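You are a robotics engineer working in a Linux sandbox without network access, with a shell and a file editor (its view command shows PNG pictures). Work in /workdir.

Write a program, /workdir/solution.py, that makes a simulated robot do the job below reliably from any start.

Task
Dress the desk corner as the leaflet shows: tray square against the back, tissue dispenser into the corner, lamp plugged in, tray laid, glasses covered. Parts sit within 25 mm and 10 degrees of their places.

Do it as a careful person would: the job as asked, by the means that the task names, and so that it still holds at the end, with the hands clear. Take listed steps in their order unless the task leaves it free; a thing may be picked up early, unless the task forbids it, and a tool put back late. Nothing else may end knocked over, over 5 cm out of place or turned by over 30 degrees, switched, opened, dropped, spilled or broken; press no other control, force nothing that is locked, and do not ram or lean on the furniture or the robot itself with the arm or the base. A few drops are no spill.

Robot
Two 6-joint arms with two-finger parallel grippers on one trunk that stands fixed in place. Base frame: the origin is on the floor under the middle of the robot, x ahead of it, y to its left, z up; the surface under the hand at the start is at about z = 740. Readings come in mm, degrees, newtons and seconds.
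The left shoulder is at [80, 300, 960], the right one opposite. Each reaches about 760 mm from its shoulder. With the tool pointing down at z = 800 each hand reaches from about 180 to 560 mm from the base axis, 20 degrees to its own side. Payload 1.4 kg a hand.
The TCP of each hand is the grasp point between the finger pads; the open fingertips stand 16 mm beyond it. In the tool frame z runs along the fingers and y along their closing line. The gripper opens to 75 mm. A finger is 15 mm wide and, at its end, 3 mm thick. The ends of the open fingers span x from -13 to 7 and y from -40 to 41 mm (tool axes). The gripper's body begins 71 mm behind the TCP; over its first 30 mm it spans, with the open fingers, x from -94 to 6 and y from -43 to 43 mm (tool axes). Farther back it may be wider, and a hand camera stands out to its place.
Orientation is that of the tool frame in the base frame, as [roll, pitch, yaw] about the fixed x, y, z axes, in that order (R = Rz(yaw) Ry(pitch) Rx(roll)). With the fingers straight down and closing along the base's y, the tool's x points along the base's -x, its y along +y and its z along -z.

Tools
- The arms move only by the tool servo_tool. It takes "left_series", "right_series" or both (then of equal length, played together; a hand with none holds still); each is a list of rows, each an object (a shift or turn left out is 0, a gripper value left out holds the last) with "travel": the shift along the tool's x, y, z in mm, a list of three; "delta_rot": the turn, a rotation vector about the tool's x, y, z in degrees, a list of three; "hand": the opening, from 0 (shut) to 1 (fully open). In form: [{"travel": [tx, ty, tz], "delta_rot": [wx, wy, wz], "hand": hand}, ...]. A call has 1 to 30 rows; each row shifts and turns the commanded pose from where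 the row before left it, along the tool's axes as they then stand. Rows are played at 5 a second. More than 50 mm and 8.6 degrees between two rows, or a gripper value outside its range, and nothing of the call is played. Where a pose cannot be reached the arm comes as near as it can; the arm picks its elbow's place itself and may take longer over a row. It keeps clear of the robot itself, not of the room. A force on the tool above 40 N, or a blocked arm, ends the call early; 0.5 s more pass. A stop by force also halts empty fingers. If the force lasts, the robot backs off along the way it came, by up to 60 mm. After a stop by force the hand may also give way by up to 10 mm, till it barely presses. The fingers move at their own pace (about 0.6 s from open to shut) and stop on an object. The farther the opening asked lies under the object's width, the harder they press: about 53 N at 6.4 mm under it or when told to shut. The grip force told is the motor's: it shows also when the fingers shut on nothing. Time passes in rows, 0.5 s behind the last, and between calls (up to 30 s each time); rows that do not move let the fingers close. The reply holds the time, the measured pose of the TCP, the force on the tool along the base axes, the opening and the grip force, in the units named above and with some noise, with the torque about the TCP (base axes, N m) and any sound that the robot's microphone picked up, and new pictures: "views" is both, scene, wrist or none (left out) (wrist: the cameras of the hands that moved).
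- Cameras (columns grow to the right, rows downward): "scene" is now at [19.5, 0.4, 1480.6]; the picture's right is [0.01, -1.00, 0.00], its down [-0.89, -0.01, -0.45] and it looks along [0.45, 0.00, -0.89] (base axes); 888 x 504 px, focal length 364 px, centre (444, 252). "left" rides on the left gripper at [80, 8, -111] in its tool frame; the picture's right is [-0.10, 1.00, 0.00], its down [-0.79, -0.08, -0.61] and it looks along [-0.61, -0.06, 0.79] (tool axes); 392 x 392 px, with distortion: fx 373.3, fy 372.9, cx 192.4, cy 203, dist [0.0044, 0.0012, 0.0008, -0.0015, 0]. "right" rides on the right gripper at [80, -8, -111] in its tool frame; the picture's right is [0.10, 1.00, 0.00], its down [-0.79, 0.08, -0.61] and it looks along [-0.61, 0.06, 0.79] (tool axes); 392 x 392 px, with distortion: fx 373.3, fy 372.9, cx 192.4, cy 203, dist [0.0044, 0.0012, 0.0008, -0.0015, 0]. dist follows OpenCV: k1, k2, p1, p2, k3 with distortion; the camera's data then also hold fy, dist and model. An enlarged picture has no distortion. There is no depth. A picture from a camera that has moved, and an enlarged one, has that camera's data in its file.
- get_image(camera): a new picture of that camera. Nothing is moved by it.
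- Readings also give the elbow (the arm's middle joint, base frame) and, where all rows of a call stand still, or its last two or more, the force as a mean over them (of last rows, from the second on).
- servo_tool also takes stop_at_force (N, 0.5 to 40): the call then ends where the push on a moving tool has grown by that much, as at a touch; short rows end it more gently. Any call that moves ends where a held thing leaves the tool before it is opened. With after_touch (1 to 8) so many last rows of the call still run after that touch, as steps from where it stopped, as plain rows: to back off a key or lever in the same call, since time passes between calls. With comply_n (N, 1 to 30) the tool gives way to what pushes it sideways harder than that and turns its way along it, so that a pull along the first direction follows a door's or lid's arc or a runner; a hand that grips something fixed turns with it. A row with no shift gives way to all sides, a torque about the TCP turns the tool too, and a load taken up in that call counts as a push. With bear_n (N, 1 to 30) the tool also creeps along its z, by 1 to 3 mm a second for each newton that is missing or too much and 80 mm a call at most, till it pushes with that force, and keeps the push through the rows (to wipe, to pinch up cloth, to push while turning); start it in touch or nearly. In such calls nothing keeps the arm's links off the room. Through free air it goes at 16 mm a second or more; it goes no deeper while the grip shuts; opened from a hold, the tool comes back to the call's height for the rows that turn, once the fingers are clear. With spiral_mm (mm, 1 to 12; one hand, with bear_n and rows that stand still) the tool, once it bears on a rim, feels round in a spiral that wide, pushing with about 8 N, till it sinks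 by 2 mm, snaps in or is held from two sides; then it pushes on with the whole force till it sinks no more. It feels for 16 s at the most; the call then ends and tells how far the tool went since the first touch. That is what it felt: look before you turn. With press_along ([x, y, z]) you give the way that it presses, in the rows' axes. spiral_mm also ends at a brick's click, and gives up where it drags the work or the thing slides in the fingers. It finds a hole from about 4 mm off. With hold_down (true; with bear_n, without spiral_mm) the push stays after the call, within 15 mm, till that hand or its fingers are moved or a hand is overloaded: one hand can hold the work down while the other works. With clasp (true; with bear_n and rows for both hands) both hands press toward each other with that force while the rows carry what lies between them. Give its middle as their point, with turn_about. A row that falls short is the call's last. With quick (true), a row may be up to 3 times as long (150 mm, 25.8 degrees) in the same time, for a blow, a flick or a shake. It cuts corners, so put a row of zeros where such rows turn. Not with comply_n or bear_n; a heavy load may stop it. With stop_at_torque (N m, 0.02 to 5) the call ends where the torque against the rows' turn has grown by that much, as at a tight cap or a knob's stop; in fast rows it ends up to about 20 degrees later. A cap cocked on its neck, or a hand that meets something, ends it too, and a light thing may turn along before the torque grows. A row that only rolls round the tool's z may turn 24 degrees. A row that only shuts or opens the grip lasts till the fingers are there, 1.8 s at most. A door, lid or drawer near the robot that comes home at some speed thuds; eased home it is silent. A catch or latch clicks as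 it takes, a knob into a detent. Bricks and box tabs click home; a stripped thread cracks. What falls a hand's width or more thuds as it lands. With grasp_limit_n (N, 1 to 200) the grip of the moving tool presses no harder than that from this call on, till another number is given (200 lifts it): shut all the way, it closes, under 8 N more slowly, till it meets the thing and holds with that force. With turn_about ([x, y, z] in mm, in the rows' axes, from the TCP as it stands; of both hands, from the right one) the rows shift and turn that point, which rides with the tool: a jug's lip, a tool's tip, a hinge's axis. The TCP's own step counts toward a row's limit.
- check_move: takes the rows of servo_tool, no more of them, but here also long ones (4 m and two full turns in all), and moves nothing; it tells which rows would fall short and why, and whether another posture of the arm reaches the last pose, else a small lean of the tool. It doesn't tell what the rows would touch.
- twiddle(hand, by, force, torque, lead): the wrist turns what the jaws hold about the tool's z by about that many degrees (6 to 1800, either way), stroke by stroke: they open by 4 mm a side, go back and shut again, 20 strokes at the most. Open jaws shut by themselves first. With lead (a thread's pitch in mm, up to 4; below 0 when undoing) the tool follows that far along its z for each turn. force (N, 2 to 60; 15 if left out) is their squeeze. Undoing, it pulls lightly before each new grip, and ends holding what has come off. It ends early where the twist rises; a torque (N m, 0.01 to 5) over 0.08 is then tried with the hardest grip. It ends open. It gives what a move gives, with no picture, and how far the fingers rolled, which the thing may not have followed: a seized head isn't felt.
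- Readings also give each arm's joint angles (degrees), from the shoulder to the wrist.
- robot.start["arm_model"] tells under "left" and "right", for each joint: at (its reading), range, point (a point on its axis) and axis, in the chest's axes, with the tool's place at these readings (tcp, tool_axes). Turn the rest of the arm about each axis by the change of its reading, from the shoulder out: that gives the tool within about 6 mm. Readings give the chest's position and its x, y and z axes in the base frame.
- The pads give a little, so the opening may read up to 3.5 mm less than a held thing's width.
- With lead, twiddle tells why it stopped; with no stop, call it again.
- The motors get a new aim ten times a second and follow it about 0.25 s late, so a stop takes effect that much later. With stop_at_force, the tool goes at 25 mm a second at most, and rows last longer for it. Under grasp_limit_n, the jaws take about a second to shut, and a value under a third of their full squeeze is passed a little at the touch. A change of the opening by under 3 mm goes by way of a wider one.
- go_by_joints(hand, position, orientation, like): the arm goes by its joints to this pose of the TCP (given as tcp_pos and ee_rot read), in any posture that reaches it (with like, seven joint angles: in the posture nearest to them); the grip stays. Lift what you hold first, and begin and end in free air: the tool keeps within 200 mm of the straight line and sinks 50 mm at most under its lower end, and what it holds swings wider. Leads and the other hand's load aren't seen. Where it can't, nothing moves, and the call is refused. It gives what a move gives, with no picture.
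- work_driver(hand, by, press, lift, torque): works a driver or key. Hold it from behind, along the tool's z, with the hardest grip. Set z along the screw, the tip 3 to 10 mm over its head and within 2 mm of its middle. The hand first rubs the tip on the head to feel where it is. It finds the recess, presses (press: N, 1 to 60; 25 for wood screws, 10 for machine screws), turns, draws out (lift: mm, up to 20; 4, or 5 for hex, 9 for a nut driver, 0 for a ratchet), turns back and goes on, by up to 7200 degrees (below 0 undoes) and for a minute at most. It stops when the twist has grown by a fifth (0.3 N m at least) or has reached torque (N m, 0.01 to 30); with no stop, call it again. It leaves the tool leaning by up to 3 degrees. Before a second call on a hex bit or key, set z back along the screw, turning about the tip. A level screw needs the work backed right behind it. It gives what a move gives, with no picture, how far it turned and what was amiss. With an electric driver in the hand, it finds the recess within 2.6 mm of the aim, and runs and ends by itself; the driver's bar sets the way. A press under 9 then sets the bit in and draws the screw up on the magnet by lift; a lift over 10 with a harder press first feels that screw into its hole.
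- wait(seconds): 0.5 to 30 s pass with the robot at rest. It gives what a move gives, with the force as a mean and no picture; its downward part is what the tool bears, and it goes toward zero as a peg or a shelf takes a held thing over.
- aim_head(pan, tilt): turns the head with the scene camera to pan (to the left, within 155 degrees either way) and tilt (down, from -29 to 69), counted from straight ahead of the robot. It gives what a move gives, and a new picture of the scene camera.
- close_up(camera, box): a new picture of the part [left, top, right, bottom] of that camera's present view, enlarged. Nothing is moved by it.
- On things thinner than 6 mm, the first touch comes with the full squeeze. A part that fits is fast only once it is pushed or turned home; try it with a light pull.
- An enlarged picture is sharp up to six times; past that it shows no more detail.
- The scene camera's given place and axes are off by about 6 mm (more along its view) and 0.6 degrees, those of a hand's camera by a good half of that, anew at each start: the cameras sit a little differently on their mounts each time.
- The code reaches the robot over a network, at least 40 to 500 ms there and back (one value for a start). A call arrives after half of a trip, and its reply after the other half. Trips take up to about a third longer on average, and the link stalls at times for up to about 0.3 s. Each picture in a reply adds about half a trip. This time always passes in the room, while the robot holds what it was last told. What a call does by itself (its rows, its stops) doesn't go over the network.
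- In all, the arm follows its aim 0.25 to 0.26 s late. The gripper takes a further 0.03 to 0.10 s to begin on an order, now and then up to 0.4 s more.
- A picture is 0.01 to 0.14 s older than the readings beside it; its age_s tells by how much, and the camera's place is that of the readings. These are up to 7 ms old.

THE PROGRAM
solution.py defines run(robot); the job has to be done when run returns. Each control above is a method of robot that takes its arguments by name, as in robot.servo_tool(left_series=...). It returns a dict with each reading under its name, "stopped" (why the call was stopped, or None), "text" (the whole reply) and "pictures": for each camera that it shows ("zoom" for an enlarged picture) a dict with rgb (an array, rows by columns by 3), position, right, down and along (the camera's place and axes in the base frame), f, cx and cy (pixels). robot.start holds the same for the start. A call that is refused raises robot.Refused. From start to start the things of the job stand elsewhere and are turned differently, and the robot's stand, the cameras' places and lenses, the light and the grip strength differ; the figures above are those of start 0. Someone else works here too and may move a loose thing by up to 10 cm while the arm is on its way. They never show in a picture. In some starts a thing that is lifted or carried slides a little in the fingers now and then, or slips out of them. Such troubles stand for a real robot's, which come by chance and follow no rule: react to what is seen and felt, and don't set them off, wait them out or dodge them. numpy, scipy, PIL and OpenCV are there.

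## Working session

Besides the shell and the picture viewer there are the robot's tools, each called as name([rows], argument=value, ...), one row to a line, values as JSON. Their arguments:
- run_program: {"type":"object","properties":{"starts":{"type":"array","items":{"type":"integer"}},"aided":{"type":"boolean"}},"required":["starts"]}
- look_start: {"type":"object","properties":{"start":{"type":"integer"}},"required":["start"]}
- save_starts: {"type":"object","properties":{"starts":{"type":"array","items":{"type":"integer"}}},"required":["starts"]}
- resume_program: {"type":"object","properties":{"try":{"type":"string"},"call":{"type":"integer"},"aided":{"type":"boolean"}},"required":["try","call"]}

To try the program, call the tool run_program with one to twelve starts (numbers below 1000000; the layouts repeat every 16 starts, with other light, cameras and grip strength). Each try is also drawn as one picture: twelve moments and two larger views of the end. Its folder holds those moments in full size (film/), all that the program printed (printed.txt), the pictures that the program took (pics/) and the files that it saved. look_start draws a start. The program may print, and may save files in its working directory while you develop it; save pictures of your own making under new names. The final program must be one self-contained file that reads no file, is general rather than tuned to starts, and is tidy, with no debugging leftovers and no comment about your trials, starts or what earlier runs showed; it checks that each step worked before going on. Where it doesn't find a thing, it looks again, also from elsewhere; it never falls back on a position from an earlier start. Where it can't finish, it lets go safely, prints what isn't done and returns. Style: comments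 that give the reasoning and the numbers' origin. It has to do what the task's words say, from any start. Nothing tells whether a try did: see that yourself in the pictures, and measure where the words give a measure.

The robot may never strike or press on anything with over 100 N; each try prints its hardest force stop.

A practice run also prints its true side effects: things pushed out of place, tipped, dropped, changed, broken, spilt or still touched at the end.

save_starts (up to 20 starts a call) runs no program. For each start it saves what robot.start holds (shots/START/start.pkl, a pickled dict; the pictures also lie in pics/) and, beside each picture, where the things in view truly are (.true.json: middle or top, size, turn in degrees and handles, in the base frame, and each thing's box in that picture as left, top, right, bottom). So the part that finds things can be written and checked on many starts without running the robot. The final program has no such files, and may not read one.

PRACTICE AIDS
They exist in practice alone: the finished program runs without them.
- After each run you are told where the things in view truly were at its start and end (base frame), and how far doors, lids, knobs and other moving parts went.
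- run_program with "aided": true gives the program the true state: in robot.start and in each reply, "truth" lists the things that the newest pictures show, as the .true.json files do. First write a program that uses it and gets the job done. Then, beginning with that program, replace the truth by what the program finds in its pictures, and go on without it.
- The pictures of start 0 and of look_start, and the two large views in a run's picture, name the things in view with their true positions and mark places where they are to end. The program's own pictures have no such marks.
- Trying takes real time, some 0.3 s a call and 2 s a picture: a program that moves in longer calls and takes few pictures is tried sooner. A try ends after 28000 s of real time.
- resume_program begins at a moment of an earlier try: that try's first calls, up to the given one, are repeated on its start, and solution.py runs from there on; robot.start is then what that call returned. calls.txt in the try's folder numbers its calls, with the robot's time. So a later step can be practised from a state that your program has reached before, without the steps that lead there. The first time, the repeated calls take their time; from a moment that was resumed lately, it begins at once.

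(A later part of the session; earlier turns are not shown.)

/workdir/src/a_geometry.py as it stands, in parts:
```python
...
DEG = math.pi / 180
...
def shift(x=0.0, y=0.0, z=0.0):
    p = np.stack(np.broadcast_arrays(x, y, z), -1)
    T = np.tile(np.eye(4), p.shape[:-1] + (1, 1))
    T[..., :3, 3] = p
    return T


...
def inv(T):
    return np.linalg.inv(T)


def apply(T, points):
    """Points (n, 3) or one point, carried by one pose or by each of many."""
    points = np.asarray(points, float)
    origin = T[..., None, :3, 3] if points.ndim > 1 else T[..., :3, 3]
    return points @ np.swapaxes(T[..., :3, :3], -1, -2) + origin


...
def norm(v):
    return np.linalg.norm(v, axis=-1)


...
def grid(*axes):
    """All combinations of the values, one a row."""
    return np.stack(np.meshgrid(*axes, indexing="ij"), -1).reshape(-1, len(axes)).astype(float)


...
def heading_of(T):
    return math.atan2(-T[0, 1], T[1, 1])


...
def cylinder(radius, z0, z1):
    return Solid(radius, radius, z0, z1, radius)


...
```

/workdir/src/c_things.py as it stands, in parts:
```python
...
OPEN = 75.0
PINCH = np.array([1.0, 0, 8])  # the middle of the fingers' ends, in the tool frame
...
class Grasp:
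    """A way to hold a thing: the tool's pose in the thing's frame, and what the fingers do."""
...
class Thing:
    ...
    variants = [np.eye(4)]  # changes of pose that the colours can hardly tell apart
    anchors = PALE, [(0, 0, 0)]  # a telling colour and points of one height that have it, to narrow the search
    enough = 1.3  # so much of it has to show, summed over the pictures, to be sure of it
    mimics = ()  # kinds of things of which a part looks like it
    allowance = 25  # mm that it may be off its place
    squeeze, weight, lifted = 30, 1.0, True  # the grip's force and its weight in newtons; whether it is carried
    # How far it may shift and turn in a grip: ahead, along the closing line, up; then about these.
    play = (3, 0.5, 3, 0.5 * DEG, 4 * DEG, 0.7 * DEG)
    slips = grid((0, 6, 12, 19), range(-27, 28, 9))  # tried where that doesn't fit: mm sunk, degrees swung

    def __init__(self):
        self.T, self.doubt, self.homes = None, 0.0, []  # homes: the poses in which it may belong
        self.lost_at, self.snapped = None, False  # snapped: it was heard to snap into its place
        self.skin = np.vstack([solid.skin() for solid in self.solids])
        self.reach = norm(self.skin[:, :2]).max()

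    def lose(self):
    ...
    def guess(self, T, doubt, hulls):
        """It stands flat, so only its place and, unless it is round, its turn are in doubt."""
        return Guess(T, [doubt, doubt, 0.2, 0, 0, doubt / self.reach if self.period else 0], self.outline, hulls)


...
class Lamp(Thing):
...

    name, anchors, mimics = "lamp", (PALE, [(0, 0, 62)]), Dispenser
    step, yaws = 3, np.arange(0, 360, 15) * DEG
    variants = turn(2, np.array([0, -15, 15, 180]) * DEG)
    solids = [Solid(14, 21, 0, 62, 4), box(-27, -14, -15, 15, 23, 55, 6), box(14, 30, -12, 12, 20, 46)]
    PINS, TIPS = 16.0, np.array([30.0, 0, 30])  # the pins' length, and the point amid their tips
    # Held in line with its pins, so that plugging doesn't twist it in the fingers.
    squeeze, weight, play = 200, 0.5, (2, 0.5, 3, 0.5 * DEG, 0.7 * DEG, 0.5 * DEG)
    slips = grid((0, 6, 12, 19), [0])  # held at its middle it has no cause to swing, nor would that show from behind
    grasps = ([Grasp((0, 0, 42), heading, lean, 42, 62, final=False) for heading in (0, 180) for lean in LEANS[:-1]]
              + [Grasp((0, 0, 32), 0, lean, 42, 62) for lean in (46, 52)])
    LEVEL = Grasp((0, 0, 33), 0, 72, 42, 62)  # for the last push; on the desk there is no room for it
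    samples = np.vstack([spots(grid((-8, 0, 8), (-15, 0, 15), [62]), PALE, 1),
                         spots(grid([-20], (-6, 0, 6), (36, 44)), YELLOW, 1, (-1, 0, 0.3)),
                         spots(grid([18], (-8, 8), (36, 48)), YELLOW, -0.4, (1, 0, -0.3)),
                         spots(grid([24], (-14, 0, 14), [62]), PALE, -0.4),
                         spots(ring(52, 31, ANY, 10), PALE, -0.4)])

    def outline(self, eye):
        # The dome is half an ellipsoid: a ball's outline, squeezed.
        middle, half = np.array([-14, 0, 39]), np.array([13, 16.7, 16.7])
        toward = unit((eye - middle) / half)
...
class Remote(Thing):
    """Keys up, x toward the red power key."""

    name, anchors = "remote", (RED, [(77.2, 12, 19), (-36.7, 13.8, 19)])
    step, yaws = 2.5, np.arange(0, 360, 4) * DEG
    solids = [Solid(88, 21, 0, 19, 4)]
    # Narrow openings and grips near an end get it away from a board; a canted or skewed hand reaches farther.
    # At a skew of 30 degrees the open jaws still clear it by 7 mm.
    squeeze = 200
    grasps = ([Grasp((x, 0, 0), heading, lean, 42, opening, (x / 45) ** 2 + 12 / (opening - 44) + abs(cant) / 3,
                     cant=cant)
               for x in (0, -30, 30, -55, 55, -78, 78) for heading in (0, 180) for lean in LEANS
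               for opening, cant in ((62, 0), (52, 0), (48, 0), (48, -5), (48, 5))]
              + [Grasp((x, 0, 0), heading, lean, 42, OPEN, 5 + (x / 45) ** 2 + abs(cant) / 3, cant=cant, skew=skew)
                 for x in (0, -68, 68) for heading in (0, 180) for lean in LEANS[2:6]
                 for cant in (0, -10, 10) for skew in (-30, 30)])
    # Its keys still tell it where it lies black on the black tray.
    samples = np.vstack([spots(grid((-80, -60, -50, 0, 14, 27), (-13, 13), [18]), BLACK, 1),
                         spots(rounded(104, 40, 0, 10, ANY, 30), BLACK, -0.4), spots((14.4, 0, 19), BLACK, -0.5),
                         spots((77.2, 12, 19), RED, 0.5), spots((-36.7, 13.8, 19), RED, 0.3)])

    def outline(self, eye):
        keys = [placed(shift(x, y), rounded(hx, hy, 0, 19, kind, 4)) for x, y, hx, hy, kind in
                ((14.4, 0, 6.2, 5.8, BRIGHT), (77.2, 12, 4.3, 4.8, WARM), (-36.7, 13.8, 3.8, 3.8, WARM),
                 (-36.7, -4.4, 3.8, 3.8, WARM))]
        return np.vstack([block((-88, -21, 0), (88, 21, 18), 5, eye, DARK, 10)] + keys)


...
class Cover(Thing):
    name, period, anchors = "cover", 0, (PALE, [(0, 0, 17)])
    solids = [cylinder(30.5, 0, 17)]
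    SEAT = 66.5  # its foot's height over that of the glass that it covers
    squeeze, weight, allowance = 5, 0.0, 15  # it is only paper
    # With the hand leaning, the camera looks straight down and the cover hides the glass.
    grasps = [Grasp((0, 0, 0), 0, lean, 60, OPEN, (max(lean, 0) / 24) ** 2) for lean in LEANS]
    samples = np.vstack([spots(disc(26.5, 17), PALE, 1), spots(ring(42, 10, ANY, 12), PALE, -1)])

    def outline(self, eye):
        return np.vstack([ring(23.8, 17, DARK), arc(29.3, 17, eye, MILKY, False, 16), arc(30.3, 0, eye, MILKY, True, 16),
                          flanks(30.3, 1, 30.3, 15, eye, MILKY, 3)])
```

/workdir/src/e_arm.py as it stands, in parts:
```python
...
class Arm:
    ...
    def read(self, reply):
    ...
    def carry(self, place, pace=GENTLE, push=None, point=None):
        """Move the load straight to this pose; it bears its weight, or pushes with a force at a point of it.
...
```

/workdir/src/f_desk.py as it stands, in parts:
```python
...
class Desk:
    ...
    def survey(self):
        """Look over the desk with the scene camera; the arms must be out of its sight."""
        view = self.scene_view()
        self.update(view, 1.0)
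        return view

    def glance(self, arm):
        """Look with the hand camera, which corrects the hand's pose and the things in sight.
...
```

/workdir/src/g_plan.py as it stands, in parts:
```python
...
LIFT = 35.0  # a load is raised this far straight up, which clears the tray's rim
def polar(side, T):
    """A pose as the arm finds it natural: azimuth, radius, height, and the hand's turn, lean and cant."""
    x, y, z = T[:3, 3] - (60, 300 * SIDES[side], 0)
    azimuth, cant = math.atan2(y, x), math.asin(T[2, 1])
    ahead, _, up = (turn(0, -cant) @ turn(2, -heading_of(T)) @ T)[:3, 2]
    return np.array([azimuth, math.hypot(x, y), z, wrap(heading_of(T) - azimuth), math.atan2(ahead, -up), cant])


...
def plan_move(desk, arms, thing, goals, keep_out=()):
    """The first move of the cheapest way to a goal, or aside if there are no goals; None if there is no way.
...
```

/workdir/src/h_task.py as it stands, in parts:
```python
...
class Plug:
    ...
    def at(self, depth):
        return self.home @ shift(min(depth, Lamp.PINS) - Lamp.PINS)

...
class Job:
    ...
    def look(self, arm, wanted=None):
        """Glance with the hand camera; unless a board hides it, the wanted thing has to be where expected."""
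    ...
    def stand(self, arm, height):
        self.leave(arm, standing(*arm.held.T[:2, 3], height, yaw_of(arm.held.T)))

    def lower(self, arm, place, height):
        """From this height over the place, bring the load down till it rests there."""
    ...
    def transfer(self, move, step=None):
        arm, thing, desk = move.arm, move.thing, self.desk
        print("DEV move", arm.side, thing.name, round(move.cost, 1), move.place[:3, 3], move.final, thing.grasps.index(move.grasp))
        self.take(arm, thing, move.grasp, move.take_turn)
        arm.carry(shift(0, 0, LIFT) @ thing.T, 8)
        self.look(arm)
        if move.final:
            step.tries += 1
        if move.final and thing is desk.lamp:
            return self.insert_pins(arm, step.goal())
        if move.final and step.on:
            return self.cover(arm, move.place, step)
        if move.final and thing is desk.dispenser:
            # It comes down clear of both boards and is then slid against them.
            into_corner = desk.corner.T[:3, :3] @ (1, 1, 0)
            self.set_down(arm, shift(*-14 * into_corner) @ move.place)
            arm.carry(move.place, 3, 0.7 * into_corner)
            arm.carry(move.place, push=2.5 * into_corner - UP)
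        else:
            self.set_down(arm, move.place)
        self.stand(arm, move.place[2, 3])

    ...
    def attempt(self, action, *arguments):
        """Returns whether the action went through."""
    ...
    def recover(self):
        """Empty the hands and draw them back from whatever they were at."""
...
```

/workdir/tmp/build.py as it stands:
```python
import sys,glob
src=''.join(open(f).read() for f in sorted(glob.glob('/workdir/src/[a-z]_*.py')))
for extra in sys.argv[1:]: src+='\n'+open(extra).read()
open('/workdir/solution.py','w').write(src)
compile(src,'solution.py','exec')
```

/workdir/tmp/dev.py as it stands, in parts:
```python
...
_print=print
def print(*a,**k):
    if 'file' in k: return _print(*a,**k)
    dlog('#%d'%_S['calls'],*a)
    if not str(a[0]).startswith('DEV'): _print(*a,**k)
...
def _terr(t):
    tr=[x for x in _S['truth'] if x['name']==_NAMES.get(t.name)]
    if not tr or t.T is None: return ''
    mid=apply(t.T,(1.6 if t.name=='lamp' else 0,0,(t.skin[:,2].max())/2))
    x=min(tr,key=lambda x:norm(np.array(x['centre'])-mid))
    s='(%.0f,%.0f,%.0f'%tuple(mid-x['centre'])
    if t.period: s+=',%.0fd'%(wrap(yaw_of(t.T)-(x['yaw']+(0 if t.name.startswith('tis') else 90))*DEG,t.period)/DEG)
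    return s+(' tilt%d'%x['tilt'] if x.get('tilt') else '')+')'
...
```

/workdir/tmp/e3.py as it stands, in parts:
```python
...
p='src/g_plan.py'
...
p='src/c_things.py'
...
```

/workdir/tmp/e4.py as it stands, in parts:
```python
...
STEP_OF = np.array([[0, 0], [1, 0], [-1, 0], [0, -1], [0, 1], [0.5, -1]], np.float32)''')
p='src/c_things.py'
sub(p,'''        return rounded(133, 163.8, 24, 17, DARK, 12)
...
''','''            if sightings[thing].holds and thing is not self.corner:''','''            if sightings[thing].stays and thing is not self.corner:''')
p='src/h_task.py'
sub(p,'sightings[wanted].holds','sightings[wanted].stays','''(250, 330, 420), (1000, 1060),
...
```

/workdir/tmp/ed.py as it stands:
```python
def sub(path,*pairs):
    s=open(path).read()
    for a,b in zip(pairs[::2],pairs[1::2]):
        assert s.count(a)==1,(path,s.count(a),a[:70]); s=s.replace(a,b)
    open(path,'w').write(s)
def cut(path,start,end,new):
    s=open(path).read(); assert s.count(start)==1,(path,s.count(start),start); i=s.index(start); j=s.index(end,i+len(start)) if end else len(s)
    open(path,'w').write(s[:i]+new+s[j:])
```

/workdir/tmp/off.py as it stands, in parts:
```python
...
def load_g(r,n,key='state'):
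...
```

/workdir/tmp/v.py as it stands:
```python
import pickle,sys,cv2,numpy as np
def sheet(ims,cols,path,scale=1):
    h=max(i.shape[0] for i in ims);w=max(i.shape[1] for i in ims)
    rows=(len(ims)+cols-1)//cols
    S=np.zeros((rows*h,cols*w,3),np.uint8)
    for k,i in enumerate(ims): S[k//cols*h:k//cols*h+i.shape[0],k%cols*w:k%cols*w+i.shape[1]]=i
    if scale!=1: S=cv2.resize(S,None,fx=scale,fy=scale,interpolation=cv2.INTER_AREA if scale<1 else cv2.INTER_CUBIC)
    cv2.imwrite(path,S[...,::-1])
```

```bash
cd /workdir; cat > tmp/p.py <<'E'
from ed import *
sub('src/c_things.py',
'slips = grid((0, 6, 12, 19), range(-27, 28, 9))','slips = grid(range(0, 36, 7), range(-27, 28, 9))',
'slips = grid((0, 6, 12, 19), [0])  # held at its middle it has no cause to swing, nor would that show from behind',
'slips = grid(range(0, 36, 7), [0])  # held at its middle it has no cause to swing, nor would that show from behind',
'''              + [Grasp((0, 0, 32), 0, lean, 42, 62) for lean in (46, 52)])
''','''              + [Grasp((0, 0, 32), 0, lean, 42, 62) for lean in (46, 52)]
              # Close beside something, it is taken across its top, with the fingertips beside the dome.
              + [Grasp((0, 9 * side, 60), 90 * side, lean, 28, 46, 9, False) for side in (-1, 1) for lean in LEANS[:4]])
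''',
'''                 for x in (0, -68, 68) for heading in (0, 180) for lean in LEANS[2:6]
                 for cant in (0, -10, 10) for skew in (-30, 30)])''','''                 for x in (0, -68, 68) for heading in (0, 180) for lean in LEANS
                 for cant in (0, -10, 10, -20, 20) for skew in (-30, 30)])''',
'''    grasps = [Grasp((0, 0, 0), 0, lean, 60, OPEN, (max(lean, 0) / 24) ** 2) for lean in LEANS]
''','''    grasps = [Grasp((0, 0, 0), 0, lean, 60, OPEN, (max(lean, 0) / 24) ** 2 + abs(cant), not cant, cant)
              for lean in LEANS for cant in (0, -8, 8)]
''')
sub('src/h_task.py',
'''        arm.carry(shift(0, 0, LIFT) @ thing.T, 8)
        self.look(arm)
''','''        taken = thing.T
        arm.carry(shift(0, 0, LIFT) @ taken, 8)
        self.look(arm)
        if apply(arm.T @ arm.first_hold, thing.skin)[:, 2].min() - apply(thing.T, thing.skin)[:, 2].min() > 14:
            self.lower(arm, taken, 2)  # so far down in the fingers it would be lost on the way
            return self.stand(arm, taken[2, 3])
''')
E
PYTHONPATH=tmp python3 tmp/p.py; cd tmp; cat > w.py <<'E'
from off import *
for run,n in (('051_start47',53),('031_start18',67),('037_start36',57),('051_start48',46),('037_start29',50)):
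    d,a,G=load_g(run,n); t=a.held; T0=t.T; t0=time.process_time(); v,S=d.glance(a)
    print(run,t.name,(t.T-T0)[:3,3],S[t].guess.share, apply(a.T @ a.first_hold, t.skin)[:, 2].min() - apply(t.T, t.skin)[:, 2].min(),time.process_time()-t0)
E
python3 w.py; OMP_NUM_THREADS=1 python3 tmove.py lamp remote cover; cat thold.py | head -40; grep -n "^22[5-9]\|^23[0-9]" ../runs/051_start45/calls.txt | head -3
```

```text
051_start47 tumbler [  0.16  -0.02 -32.19] 1.0 32.95211945211304 1.022143292
031_start18 tumbler [ -1.33   1.51 -29.54] 0.952865 29.749223708114414 1.0587578170000003
037_start36 remote [  1.38   0.21 -10.4 ] 0.9137003 11.765551897772752 1.6405410790000006
051_start48 bottle [ 3.28  1.93 -7.87] 0.9186047 6.017908104608864 1.032976444
037_start29 remote [ 0.1 -0.1  0.3] 0.366914 0.0 2.085527117
cover 0 / 267
lamp 1 / 165
    11 036_start27 20 (172,384,-25) of 8
remote 0 / 229
import sys,pickle,os; sys.path.insert(0,'/workdir/tmp')
os.environ['OMP_NUM_THREADS']='1'
from off import *
from multiprocessing import Pool
cv2.setNumThreads(1)
NAMES={'tray':'guest tray','tissue dispenser':'tissue dispenser','bottle':'mini water bottle','lamp':'plug-in lamp','cover':'glass cover','remote':'television handset','tumbler':'small tumbler'}
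def terr(t,truth):
    tr=[x for x in truth if x['name']==NAMES[t.name]]
    if not tr: return None
    mid=apply(t.T,(1.6 if t.name=='lamp' else 0,0,t.skin[:,2].max()/2))
    x=min(tr,key=lambda x:norm(np.array(x['centre'])-mid))
    tilt=x.get('tilt',0) or 0
    mine=math.acos(t.T[2,0])/DEG if t.name=='lamp' else tilt_of(t.T)/DEG
    return np.r_[mid-x['centre'],mine,tilt]
def one(r):
    out=[];prev=None;st=None
    for f in sorted(glob.glob('/workdir/runs/%s/g*.pkl'%r)):
        n=int(f[-7:-4]); G=pickle.load(open(f,'rb'))
        if G['arm']['held'] is None or G['pic'] is None: prev=None; continue
        if G['arm']['grasp'] is None: prev=None; continue
        d,a,G=load_g(r,n)
        if not a.held.lifted: continue
        if prev!=n-1: st=dict(hold=a.hold,first_hold=a.hold,seats=[a.hold]); h0=a.hold
        a.__dict__.update(st); a.carry_along(); prev=n
        v,S=d.glance(a); st={k:getattr(a,k) for k in st}
        e=terr(a.held,G['truth'])
        sh=S[a.held].guess.share; T=a.held.T; a.held.T=a.T@h0; e0=terr(a.held,G['truth'])
        if e is not None: out.append((r,n,a.held.name,e,e0,sh))
    return out
if __name__=='__main__':
    runs=[os.path.basename(p) for p in sorted(glob.glob('/workdir/runs/0*')) if int(os.path.basename(p)[:3]) in (29,31) or int(os.path.basename(p)[:3])>=36]
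    with Pool(os.cpu_count()) as p: R=sum(p.map(one,runs,1),[])
    pickle.dump(R,open('/workdir/tmp/thold.pkl','wb'))
    for name in NAMES:
        X=[x for x in R if x[2]==name]
        if not X: continue
        E=np.array([x[3] for x in X]); E0=np.array([x[4] for x in X]); d=norm(E[:,:3]); d0=norm(E0[:,:3])
        print(name,len(X),'fit rms',np.sqrt((E[:,:3]**2).mean(0)),'p50/90/max',np.percentile(d,(50,90,100)),'| unfitted',np.percentile(d0,(50,90,100)))
    for x in R:
        if norm(x[3][:3])>4.5 or abs(x[3][3]-x[3][4])>4 or norm(x[4][:3])>6: print(x[0],x[1],x[2][:4],x[3],'unfit',x[4][:4],'%.2f'%x[5])
225:225 529.3 s close_up
226:226 532.2 s servo_tool
227:227 539.4 s servo_tool
```

```bash
cd /workdir; cat > tmp/p.py <<'E'
from ed import *
sub('src/h_task.py',
'''        if apply(arm.T @ arm.first_hold, thing.skin)[:, 2].min() - apply(thing.T, thing.skin)[:, 2].min() > 14:
            self.lower(arm, taken, 2)  # so far down in the fingers it would be lost on the way
''','''        if norm(apply(arm.hold @ inv(arm.first_hold), PINCH) - PINCH) > 14:
            self.lower(arm, taken, 2)  # having slid so far down in the fingers, it would be lost on the way
''')
E
PYTHONPATH=tmp python3 tmp/p.py; python3 tmp/build.py tmp/dev.py
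```

```text
(no output)
```

run_program(starts=[45,47], aided=true)

```text
start 45: the program ran to its end; ended at 792 s after 357 calls; force stops 0; side effects: none; picture: runs/052_start45/film.png
truly, at the start (base frame, mm): guest tray middle [327.0, 69.0, 749.0], turned -95.0 degrees; tissue dispenser middle [368.0, 365.0, 769.0], turned -12.0 degrees; mini water bottle middle [426.0, -165.0, 808.0], turned -67.0 degrees; small tumbler middle [291.0, -353.0, 781.0], turned 57.0 degrees; glass cover middle [253.0, -173.0, 748.0], turned 26.0 degrees; mini water bottle middle [393.0, -256.0, 808.0], turned 119.0 degrees; small tumbler middle [486.0, -249.0, 781.0], turned -92.0 degrees; glass cover middle [225.0, -264.0, 748.0], turned -90.0 degrees; television handset middle [577.0, 601.0, 749.0], turned -169.0 degrees; plug-in lamp middle [355.0, 612.0, 771.0], turned -89.0 degrees; leaflet middle [692.0, -260.0, 873.0], turned -82.0 degrees
truly, at the end (base frame, mm): guest tray middle [374.0, 83.0, 749.0], turned -91.0 degrees; tissue dispenser middle [396.0, 426.0, 769.0], turned 0.0 degrees; mini water bottle middle [450.0, 195.0, 812.0], turned -37.0 degrees; small tumbler middle [291.0, -353.0, 781.0], turned 57.0 degrees; glass cover middle [253.0, -173.0, 748.0], turned 26.0 degrees; mini water bottle middle [449.0, -15.0, 812.0], turned 104.0 degrees; small tumbler middle [486.0, -249.0, 781.0], turned -92.0 degrees; glass cover middle [225.0, -264.0, 748.0], turned -90.0 degrees; television handset middle [673.0, 637.0, 749.0], turned -167.0 degrees; plug-in lamp middle [488.0, 90.0, 825.0], turned -90.0 degrees
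the remote was not caught
the remote is not where it was
the remote was not caught
the remote was not caught
the remote was not caught
no way was found to bring the remote
no way was found to bring the remote
no way was found to bring the remote
no way was found to bring the remote
no way was found to bring the remote
Not done: the remote, the left tumbler, the right tumbler, the left cover, the right cover
calls 357 cpu 57

start 47: the program ran to its end; ended at 808 s after 393 calls; force stops 0; side effects: none; picture: runs/052_start47/film.png
truly, at the start (base frame, mm): guest tray middle [441.0, 1.0, 749.0], turned 91.0 degrees; tissue dispenser middle [428.0, 278.0, 769.0], turned -176.0 degrees; mini water bottle middle [541.0, -280.0, 808.0], turned -20.0 degrees; small tumbler middle [404.0, -518.0, 781.0], turned -113.0 degrees; glass cover middle [351.0, -252.0, 748.0], turned -92.0 degrees; mini water bottle middle [449.0, -408.0, 808.0], turned -8.0 degrees; small tumbler middle [443.0, -266.0, 781.0], turned -171.0 degrees; glass cover middle [322.0, -333.0, 748.0], turned 4.0 degrees; television handset middle [512.0, 483.0, 749.0], turned -109.0 degrees; plug-in lamp middle [330.0, 453.0, 771.0], turned -91.0 degrees
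truly, at the end (base frame, mm): guest tray middle [476.0, -9.0, 749.0], turned 90.0 degrees; tissue dispenser middle [496.0, 326.0, 769.0], turned 180.0 degrees; mini water bottle middle [547.0, -115.0, 812.0], turned -35.0 degrees; small tumbler middle [431.0, 96.0, 785.0], turned -38.0 degrees; glass cover middle [429.0, -116.0, 820.0], turned -92.0 degrees; mini water bottle middle [546.0, 95.0, 812.0], turned 53.0 degrees; small tumbler middle [430.0, -116.0, 785.0], turned -156.0 degrees; glass cover middle [432.0, 94.0, 820.0], turned -131.0 degrees; television handset middle [458.0, -9.0, 753.0], turned -90.0 degrees; plug-in lamp middle [588.0, -10.0, 825.0], turned -90.0 degrees
The desk corner is dressed.
calls 393 cpu 67
```

```bash
cd /workdir; grep -A45 "DEV move left remote" runs/052_start45/dev.txt | grep -v " s0" | cut -c1-200 | head -50; cd tmp; python3 - <<'E'
from off import *
import re
for l in open('/workdir/runs/052_start45/dev.txt'):
    if 'move left remote' in l:
        g=Remote.grasps[int(l.split()[-1])]; p=polar('left',g.T); print(apply(g.T,PINCH),'head %.0f lean %.0f cant %.0f skew %d'%(heading_of(g.T)/DEG,p[4]/DEG,p[5]/DEG,g.skew))
E
```

```text
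#241 DEV move left remote 25.3 [361.4  90.  743.9] True 559
#245 g046 l [544. 639. 821.] d [1.4 0.9 0.1] [-0.2 -0.  -0. ] n80 sh0.95 u1.4 rem:1.0/0.9/0.9(1,0,1,0d)
#247 g047 l [558. 620. 792.] d [ 0.1  0.1 -0.1] [-0.   0.   0.1] n77 sh0.92 u0.5 rem:0.8/0.9/0.9(1,-0,1,1d)
#252 DEV took remote 0.0 [-2.4  0.7  0.4]
#252 the remote was not caught
#262 DEV move left remote 26.7 [361.4  90.  743.9] True 549
#266 g049 l [533. 648. 850.] d [-0.4  0.3 -0. ] [-0. -0. -0.] n78 sh0.10 u1.2 rem:-0.2/0.1/0.8X(-34,-21,1,-7d)
#266 seek 1 0.2s rem?(-1,-1,0,-1d)
#266 the remote is not where it was
#276 DEV move left remote 36.7 [420.6 654.9 740. ] False 839
#280 g051 l [620. 573. 813.] d [0.3 0.8 0.3] [-0.   0.1  0.1] n34 sh1.00 u1.0 rem:1.0/1.0/0.3(1,0,0,-0d)
#282 g052 l [624. 565. 787.] d [-0.   0.1 -0.2] [-0.   0.1  0.1] n51 sh0.80 u0.6 rem:0.9/0.8/0.6(1,0,0,-0d)
#286 DEV took remote 0.0 [ 0.1 -0.8  0.5]
#286 the remote was not caught
#296 DEV move left remote 39.0 [330.6 610.  740. ] False 766
#300 g054 l [591. 648. 823.] d [ 1.3 -1.5  0.1] [ 0.2  0.1 -0.1] n40 sh0.95 u1.9 rem:1.0/0.9/0.4(-0,3,0,1d)
#302 g055 l [588. 672. 796.] d [-0.1 -0.  -0.2] [ 0.   0.1 -0.1] n44 sh0.91 u0.7 rem:0.6/0.9/0.4(-0,3,0,0d)
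#307 DEV took remote 0.0 [ 1.6  0.5 -0.3]
#307 the remote was not caught
#317 seek 1 0.3s rem?(2,1,0,-0d)
#317 DEV move left remote 37.3 [375.6 700.  740. ] False 626
#321 g057 l [629. 591. 822.] d [ 0.5 -0.8  0.1] [ 0.1  0.1 -0. ] n68 sh0.96 u1.0 rem:0.8/1.0/0.7(1,2,1,-0d)
#323 g058 l [634. 613. 792.] d [-0.1 -0.1  0.7] [ 0.1  0.  -0.1] n77 sh0.74 u1.0 rem:0.5/0.7/0.9(1,1,1,-0d)
#327 DEV took remote 0.0 [-0.7  0.4  0. ]
#327 the remote was not caught
#337 seek 1 0.2s rem?(2,1,0,-1d)
#337 no way was found to bring the remote
#341 no way was found to bring the remote
#345 no way was found to bring the remote
#349 no way was found to bring the remote
#353 no way was found to bring the remote
#357 Not done: the remote, the left tumbler, the right tumbler, the left cover, the right cover
#357 calls 357 cpu 57
[ 0.    0.   23.94] head -0 lean 46 cant 20 skew 30
[ 0.    0.   24.07] head -0 lean 36 cant 20 skew 30
[68.    0.   23.94] head -0 lean 46 cant 20 skew 30
[-68.     0.    23.94] head 180 lean 46 cant -20 skew -30
[ 0.    0.   23.94] head 180 lean 46 cant -20 skew -30
```

```bash
cd /workdir; cat > tmp/p.py <<'E'
from ed import *
sub('src/c_things.py','for cant in (0, -10, 10, -20, 20) for skew','for cant in (0, -10, 10) for skew')
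E
PYTHONPATH=tmp python3 tmp/p.py; cat > tmp/x10.py <<'E'
# force the odd grasps
def _only(self,step):
    d=self.desk
    for t,pick in ((d.lamp,lambda g:g.size==28),(d.lamp,lambda g:g.size==28),(d.covers[0],lambda g:not g.final)):
        for g in t.grasps: g.penalty=(0 if pick(g) else 30)+(g.penalty%1)
        def go():
            m=plan_move(d,self.arms,t,[],[cylinder(80,0,50).at(t.T)]); self.transfer(m); p=polar('left',m.grasp.T)
            _print(t.name,'size',m.grasp.size,'lean %.0f cant %.0f'%(p[4]/DEG,p[5]/DEG),_terr(t))
        if not self.attempt(go): self.recover()
        self.survey([])
    self.finished=True; self.steps=[]
Job.work_on=_only
E
python3 tmp/build.py tmp/dev.py tmp/x10.py
```

```text
(no output)
```

run_program(starts=[0,2,5,6], aided=true)

```text
start 0: the program ran to its end; ended at 274 s after 133 calls; force stops 0; side effects: none; picture: runs/053_start0/film.png
truly, at the start (base frame, mm): guest tray middle [341.0, -30.0, 749.0], turned -98.0 degrees; tissue dispenser middle [357.0, 266.0, 769.0], turned -20.0 degrees; mini water bottle middle [403.0, -491.0, 808.0], turned 53.0 degrees; small tumbler middle [394.0, -308.0, 781.0], turned 101.0 degrees; glass cover middle [225.0, -278.0, 748.0], turned 73.0 degrees; mini water bottle middle [516.0, -370.0, 808.0], turned 84.0 degrees; small tumbler middle [257.0, -481.0, 781.0], turned -46.0 degrees; glass cover middle [234.0, -375.0, 748.0], turned 99.0 degrees; television handset middle [337.0, 576.0, 749.0], turned 86.0 degrees; plug-in lamp middle [289.0, 449.0, 771.0], turned -121.0 degrees; leaflet middle [683.0, -339.0, 873.0], turned -82.0 degrees
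truly, at the end (base frame, mm): guest tray middle [341.0, -30.0, 749.0], turned -98.0 degrees; tissue dispenser middle [357.0, 266.0, 769.0], turned -20.0 degrees; mini water bottle middle [403.0, -491.0, 808.0], turned 53.0 degrees; small tumbler middle [394.0, -308.0, 781.0], turned 101.0 degrees; glass cover middle [286.0, -613.0, 748.0], turned -32.0 degrees; mini water bottle middle [516.0, -370.0, 808.0], turned 84.0 degrees; small tumbler middle [257.0, -481.0, 781.0], turned -46.0 degrees; glass cover middle [234.0, -375.0, 748.0], turned 99.0 degrees; television handset middle [337.0, 576.0, 749.0], turned 86.0 degrees; plug-in lamp middle [331.0, 464.0, 771.0], turned -142.0 degrees
lamp size 28 lean 12 cant 0 (0,2,-0,-0d tilt90)
lamp size 28 lean 12 cant 0 (1,-1,-0,-0d tilt90)
cover size 60 lean -12 cant 8 (1,-1,1)
The desk corner is dressed.
calls 133 cpu 23

start 2: the program ran to its end; ended at 231 s after 126 calls; force stops 0; side effects: none; picture: runs/053_start2/film.png
truly, at the start (base frame, mm): guest tray middle [475.0, -84.0, 749.0], turned -90.0 degrees; tissue dispenser middle [414.0, 235.0, 769.0], turned -4.0 degrees; mini water bottle middle [505.0, -332.0, 808.0], turned -167.0 degrees; small tumbler middle [605.0, -335.0, 781.0], turned 15.0 degrees; glass cover middle [341.0, -356.0, 748.0], turned -116.0 degrees; mini water bottle middle [527.0, -410.0, 808.0], turned 176.0 degrees; small tumbler middle [416.0, -456.0, 781.0], turned 76.0 degrees; glass cover middle [321.0, -480.0, 748.0], turned -172.0 degrees; television handset middle [421.0, 514.0, 749.0], turned -59.0 degrees; plug-in lamp middle [421.0, 354.0, 771.0], turned -92.0 degrees
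truly, at the end (base frame, mm): guest tray middle [475.0, -84.0, 749.0], turned -90.0 degrees; tissue dispenser middle [414.0, 235.0, 769.0], turned -4.0 degrees; mini water bottle middle [505.0, -332.0, 808.0], turned -167.0 degrees; small tumbler middle [605.0, -335.0, 781.0], turned 15.0 degrees; glass cover middle [341.0, -356.0, 748.0], turned -116.0 degrees; mini water bottle middle [527.0, -410.0, 808.0], turned 176.0 degrees; small tumbler middle [416.0, -456.0, 781.0], turned 76.0 degrees; glass cover middle [386.0, -618.0, 748.0], turned -142.0 degrees; television handset middle [421.0, 514.0, 749.0], turned -59.0 degrees; plug-in lamp middle [299.0, 546.0, 771.0], turned -123.0 degrees
lamp size 28 lean -12 cant 0 (-2,-1,0,-0d tilt90)
lamp size 28 lean 0 cant 0 (-1,-1,0,-0d tilt90)
cover size 60 lean 0 cant 8 (-1,-2,1)
The desk corner is dressed.
calls 126 cpu 22

start 5: the program ran to its end; ended at 259 s after 124 calls; force stops 0; side effects: none; picture: runs/053_start5/film.png
truly, at the start (base frame, mm): guest tray middle [388.0, -51.0, 749.0], turned -3.0 degrees; tissue dispenser middle [415.0, 240.0, 769.0], turned 168.0 degrees; mini water bottle middle [425.0, -257.0, 808.0], turned 17.0 degrees; small tumbler middle [353.0, -365.0, 781.0], turned -23.0 degrees; glass cover middle [305.0, -270.0, 748.0], turned -161.0 degrees; mini water bottle middle [535.0, -365.0, 808.0], turned -100.0 degrees; small tumbler middle [537.0, -462.0, 781.0], turned 3.0 degrees; glass cover middle [262.0, -389.0, 748.0], turned 87.0 degrees; television handset middle [490.0, 545.0, 749.0], turned -117.0 degrees; plug-in lamp middle [352.0, 396.0, 771.0], turned -67.0 degrees
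truly, at the end (base frame, mm): guest tray middle [388.0, -51.0, 749.0], turned -3.0 degrees; tissue dispenser middle [415.0, 240.0, 769.0], turned 168.0 degrees; mini water bottle middle [425.0, -257.0, 808.0], turned 17.0 degrees; small tumbler middle [353.0, -365.0, 781.0], turned -23.0 degrees; glass cover middle [338.0, -476.0, 748.0], turned 94.0 degrees; mini water bottle middle [535.0, -365.0, 808.0], turned -100.0 degrees; small tumbler middle [537.0, -462.0, 781.0], turned 3.0 degrees; glass cover middle [262.0, -389.0, 748.0], turned 87.0 degrees; television handset middle [490.0, 545.0, 749.0], turned -117.0 degrees; plug-in lamp middle [292.0, 644.0, 771.0], turned -125.0 degrees
lamp size 28 lean -12 cant 0 (-1,-2,-0,-0d tilt90)
lamp size 28 lean 0 cant 0 (0,-1,-0,-0d tilt90)
cover size 60 lean 0 cant -8 (-0,-3,1)
The desk corner is dressed.
calls 124 cpu 23

start 6: the program ran to its end; ended at 228 s after 126 calls; force stops 0; side effects: none; picture: runs/053_start6/film.png
truly, at the start (base frame, mm): guest tray middle [491.0, -58.0, 749.0], turned -104.0 degrees; tissue dispenser middle [500.0, 226.0, 769.0], turned -11.0 degrees; mini water bottle middle [532.0, -463.0, 808.0], turned 178.0 degrees; small tumbler middle [525.0, -297.0, 781.0], turned -76.0 degrees; glass cover middle [395.0, -378.0, 748.0], turned -109.0 degrees; mini water bottle middle [623.0, -414.0, 808.0], turned 161.0 degrees; small tumbler middle [514.0, -386.0, 781.0], turned -178.0 degrees; glass cover middle [512.0, -546.0, 748.0], turned 72.0 degrees; television handset middle [521.0, 469.0, 749.0], turned 127.0 degrees; plug-in lamp middle [383.0, 421.0, 771.0], turned -100.0 degrees
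truly, at the end (base frame, mm): guest tray middle [491.0, -58.0, 749.0], turned -104.0 degrees; tissue dispenser middle [500.0, 226.0, 769.0], turned -11.0 degrees; mini water bottle middle [532.0, -463.0, 808.0], turned 178.0 degrees; small tumbler middle [525.0, -297.0, 781.0], turned -76.0 degrees; glass cover middle [395.0, -378.0, 748.0], turned -109.0 degrees; mini water bottle middle [623.0, -414.0, 808.0], turned 161.0 degrees; small tumbler middle [514.0, -386.0, 781.0], turned -178.0 degrees; glass cover middle [346.0, -531.0, 748.0], turned 118.0 degrees; television handset middle [521.0, 469.0, 749.0], turned 127.0 degrees; plug-in lamp middle [343.0, 409.0, 771.0], turned -163.0 degrees
lamp size 28 lean 0 cant 0 (1,-0,0,0d tilt90)
lamp size 28 lean 0 cant 0 (0,-0,0,0d tilt90)
cover size 60 lean 12 cant 8 (-1,0,1)
The desk corner is dressed.
calls 126 cpu 24
```

```bash
cd /workdir; python3 tmp/build.py tmp/dev.py; cat > tmp/judge.py <<'E'
# compact check of dev runs from the last survey's truth is not possible unaided; this lists troubles only
import sys,glob
for p in sys.argv[1:]:
    for r in sorted(glob.glob('/workdir/runs/%s_*'%p)):
        L=open(r+'/dev.txt').read().splitlines()
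        print(r.split('/')[-1],'moves',sum('DEV move' in l or 'DEV slide' in l for l in L),'seeks',sum(' seek ' in l for l in L),[l[:70] for l in L if 'REPLY' in l and 'snap' not in l][:4])
E
```

```text
(no output)
```

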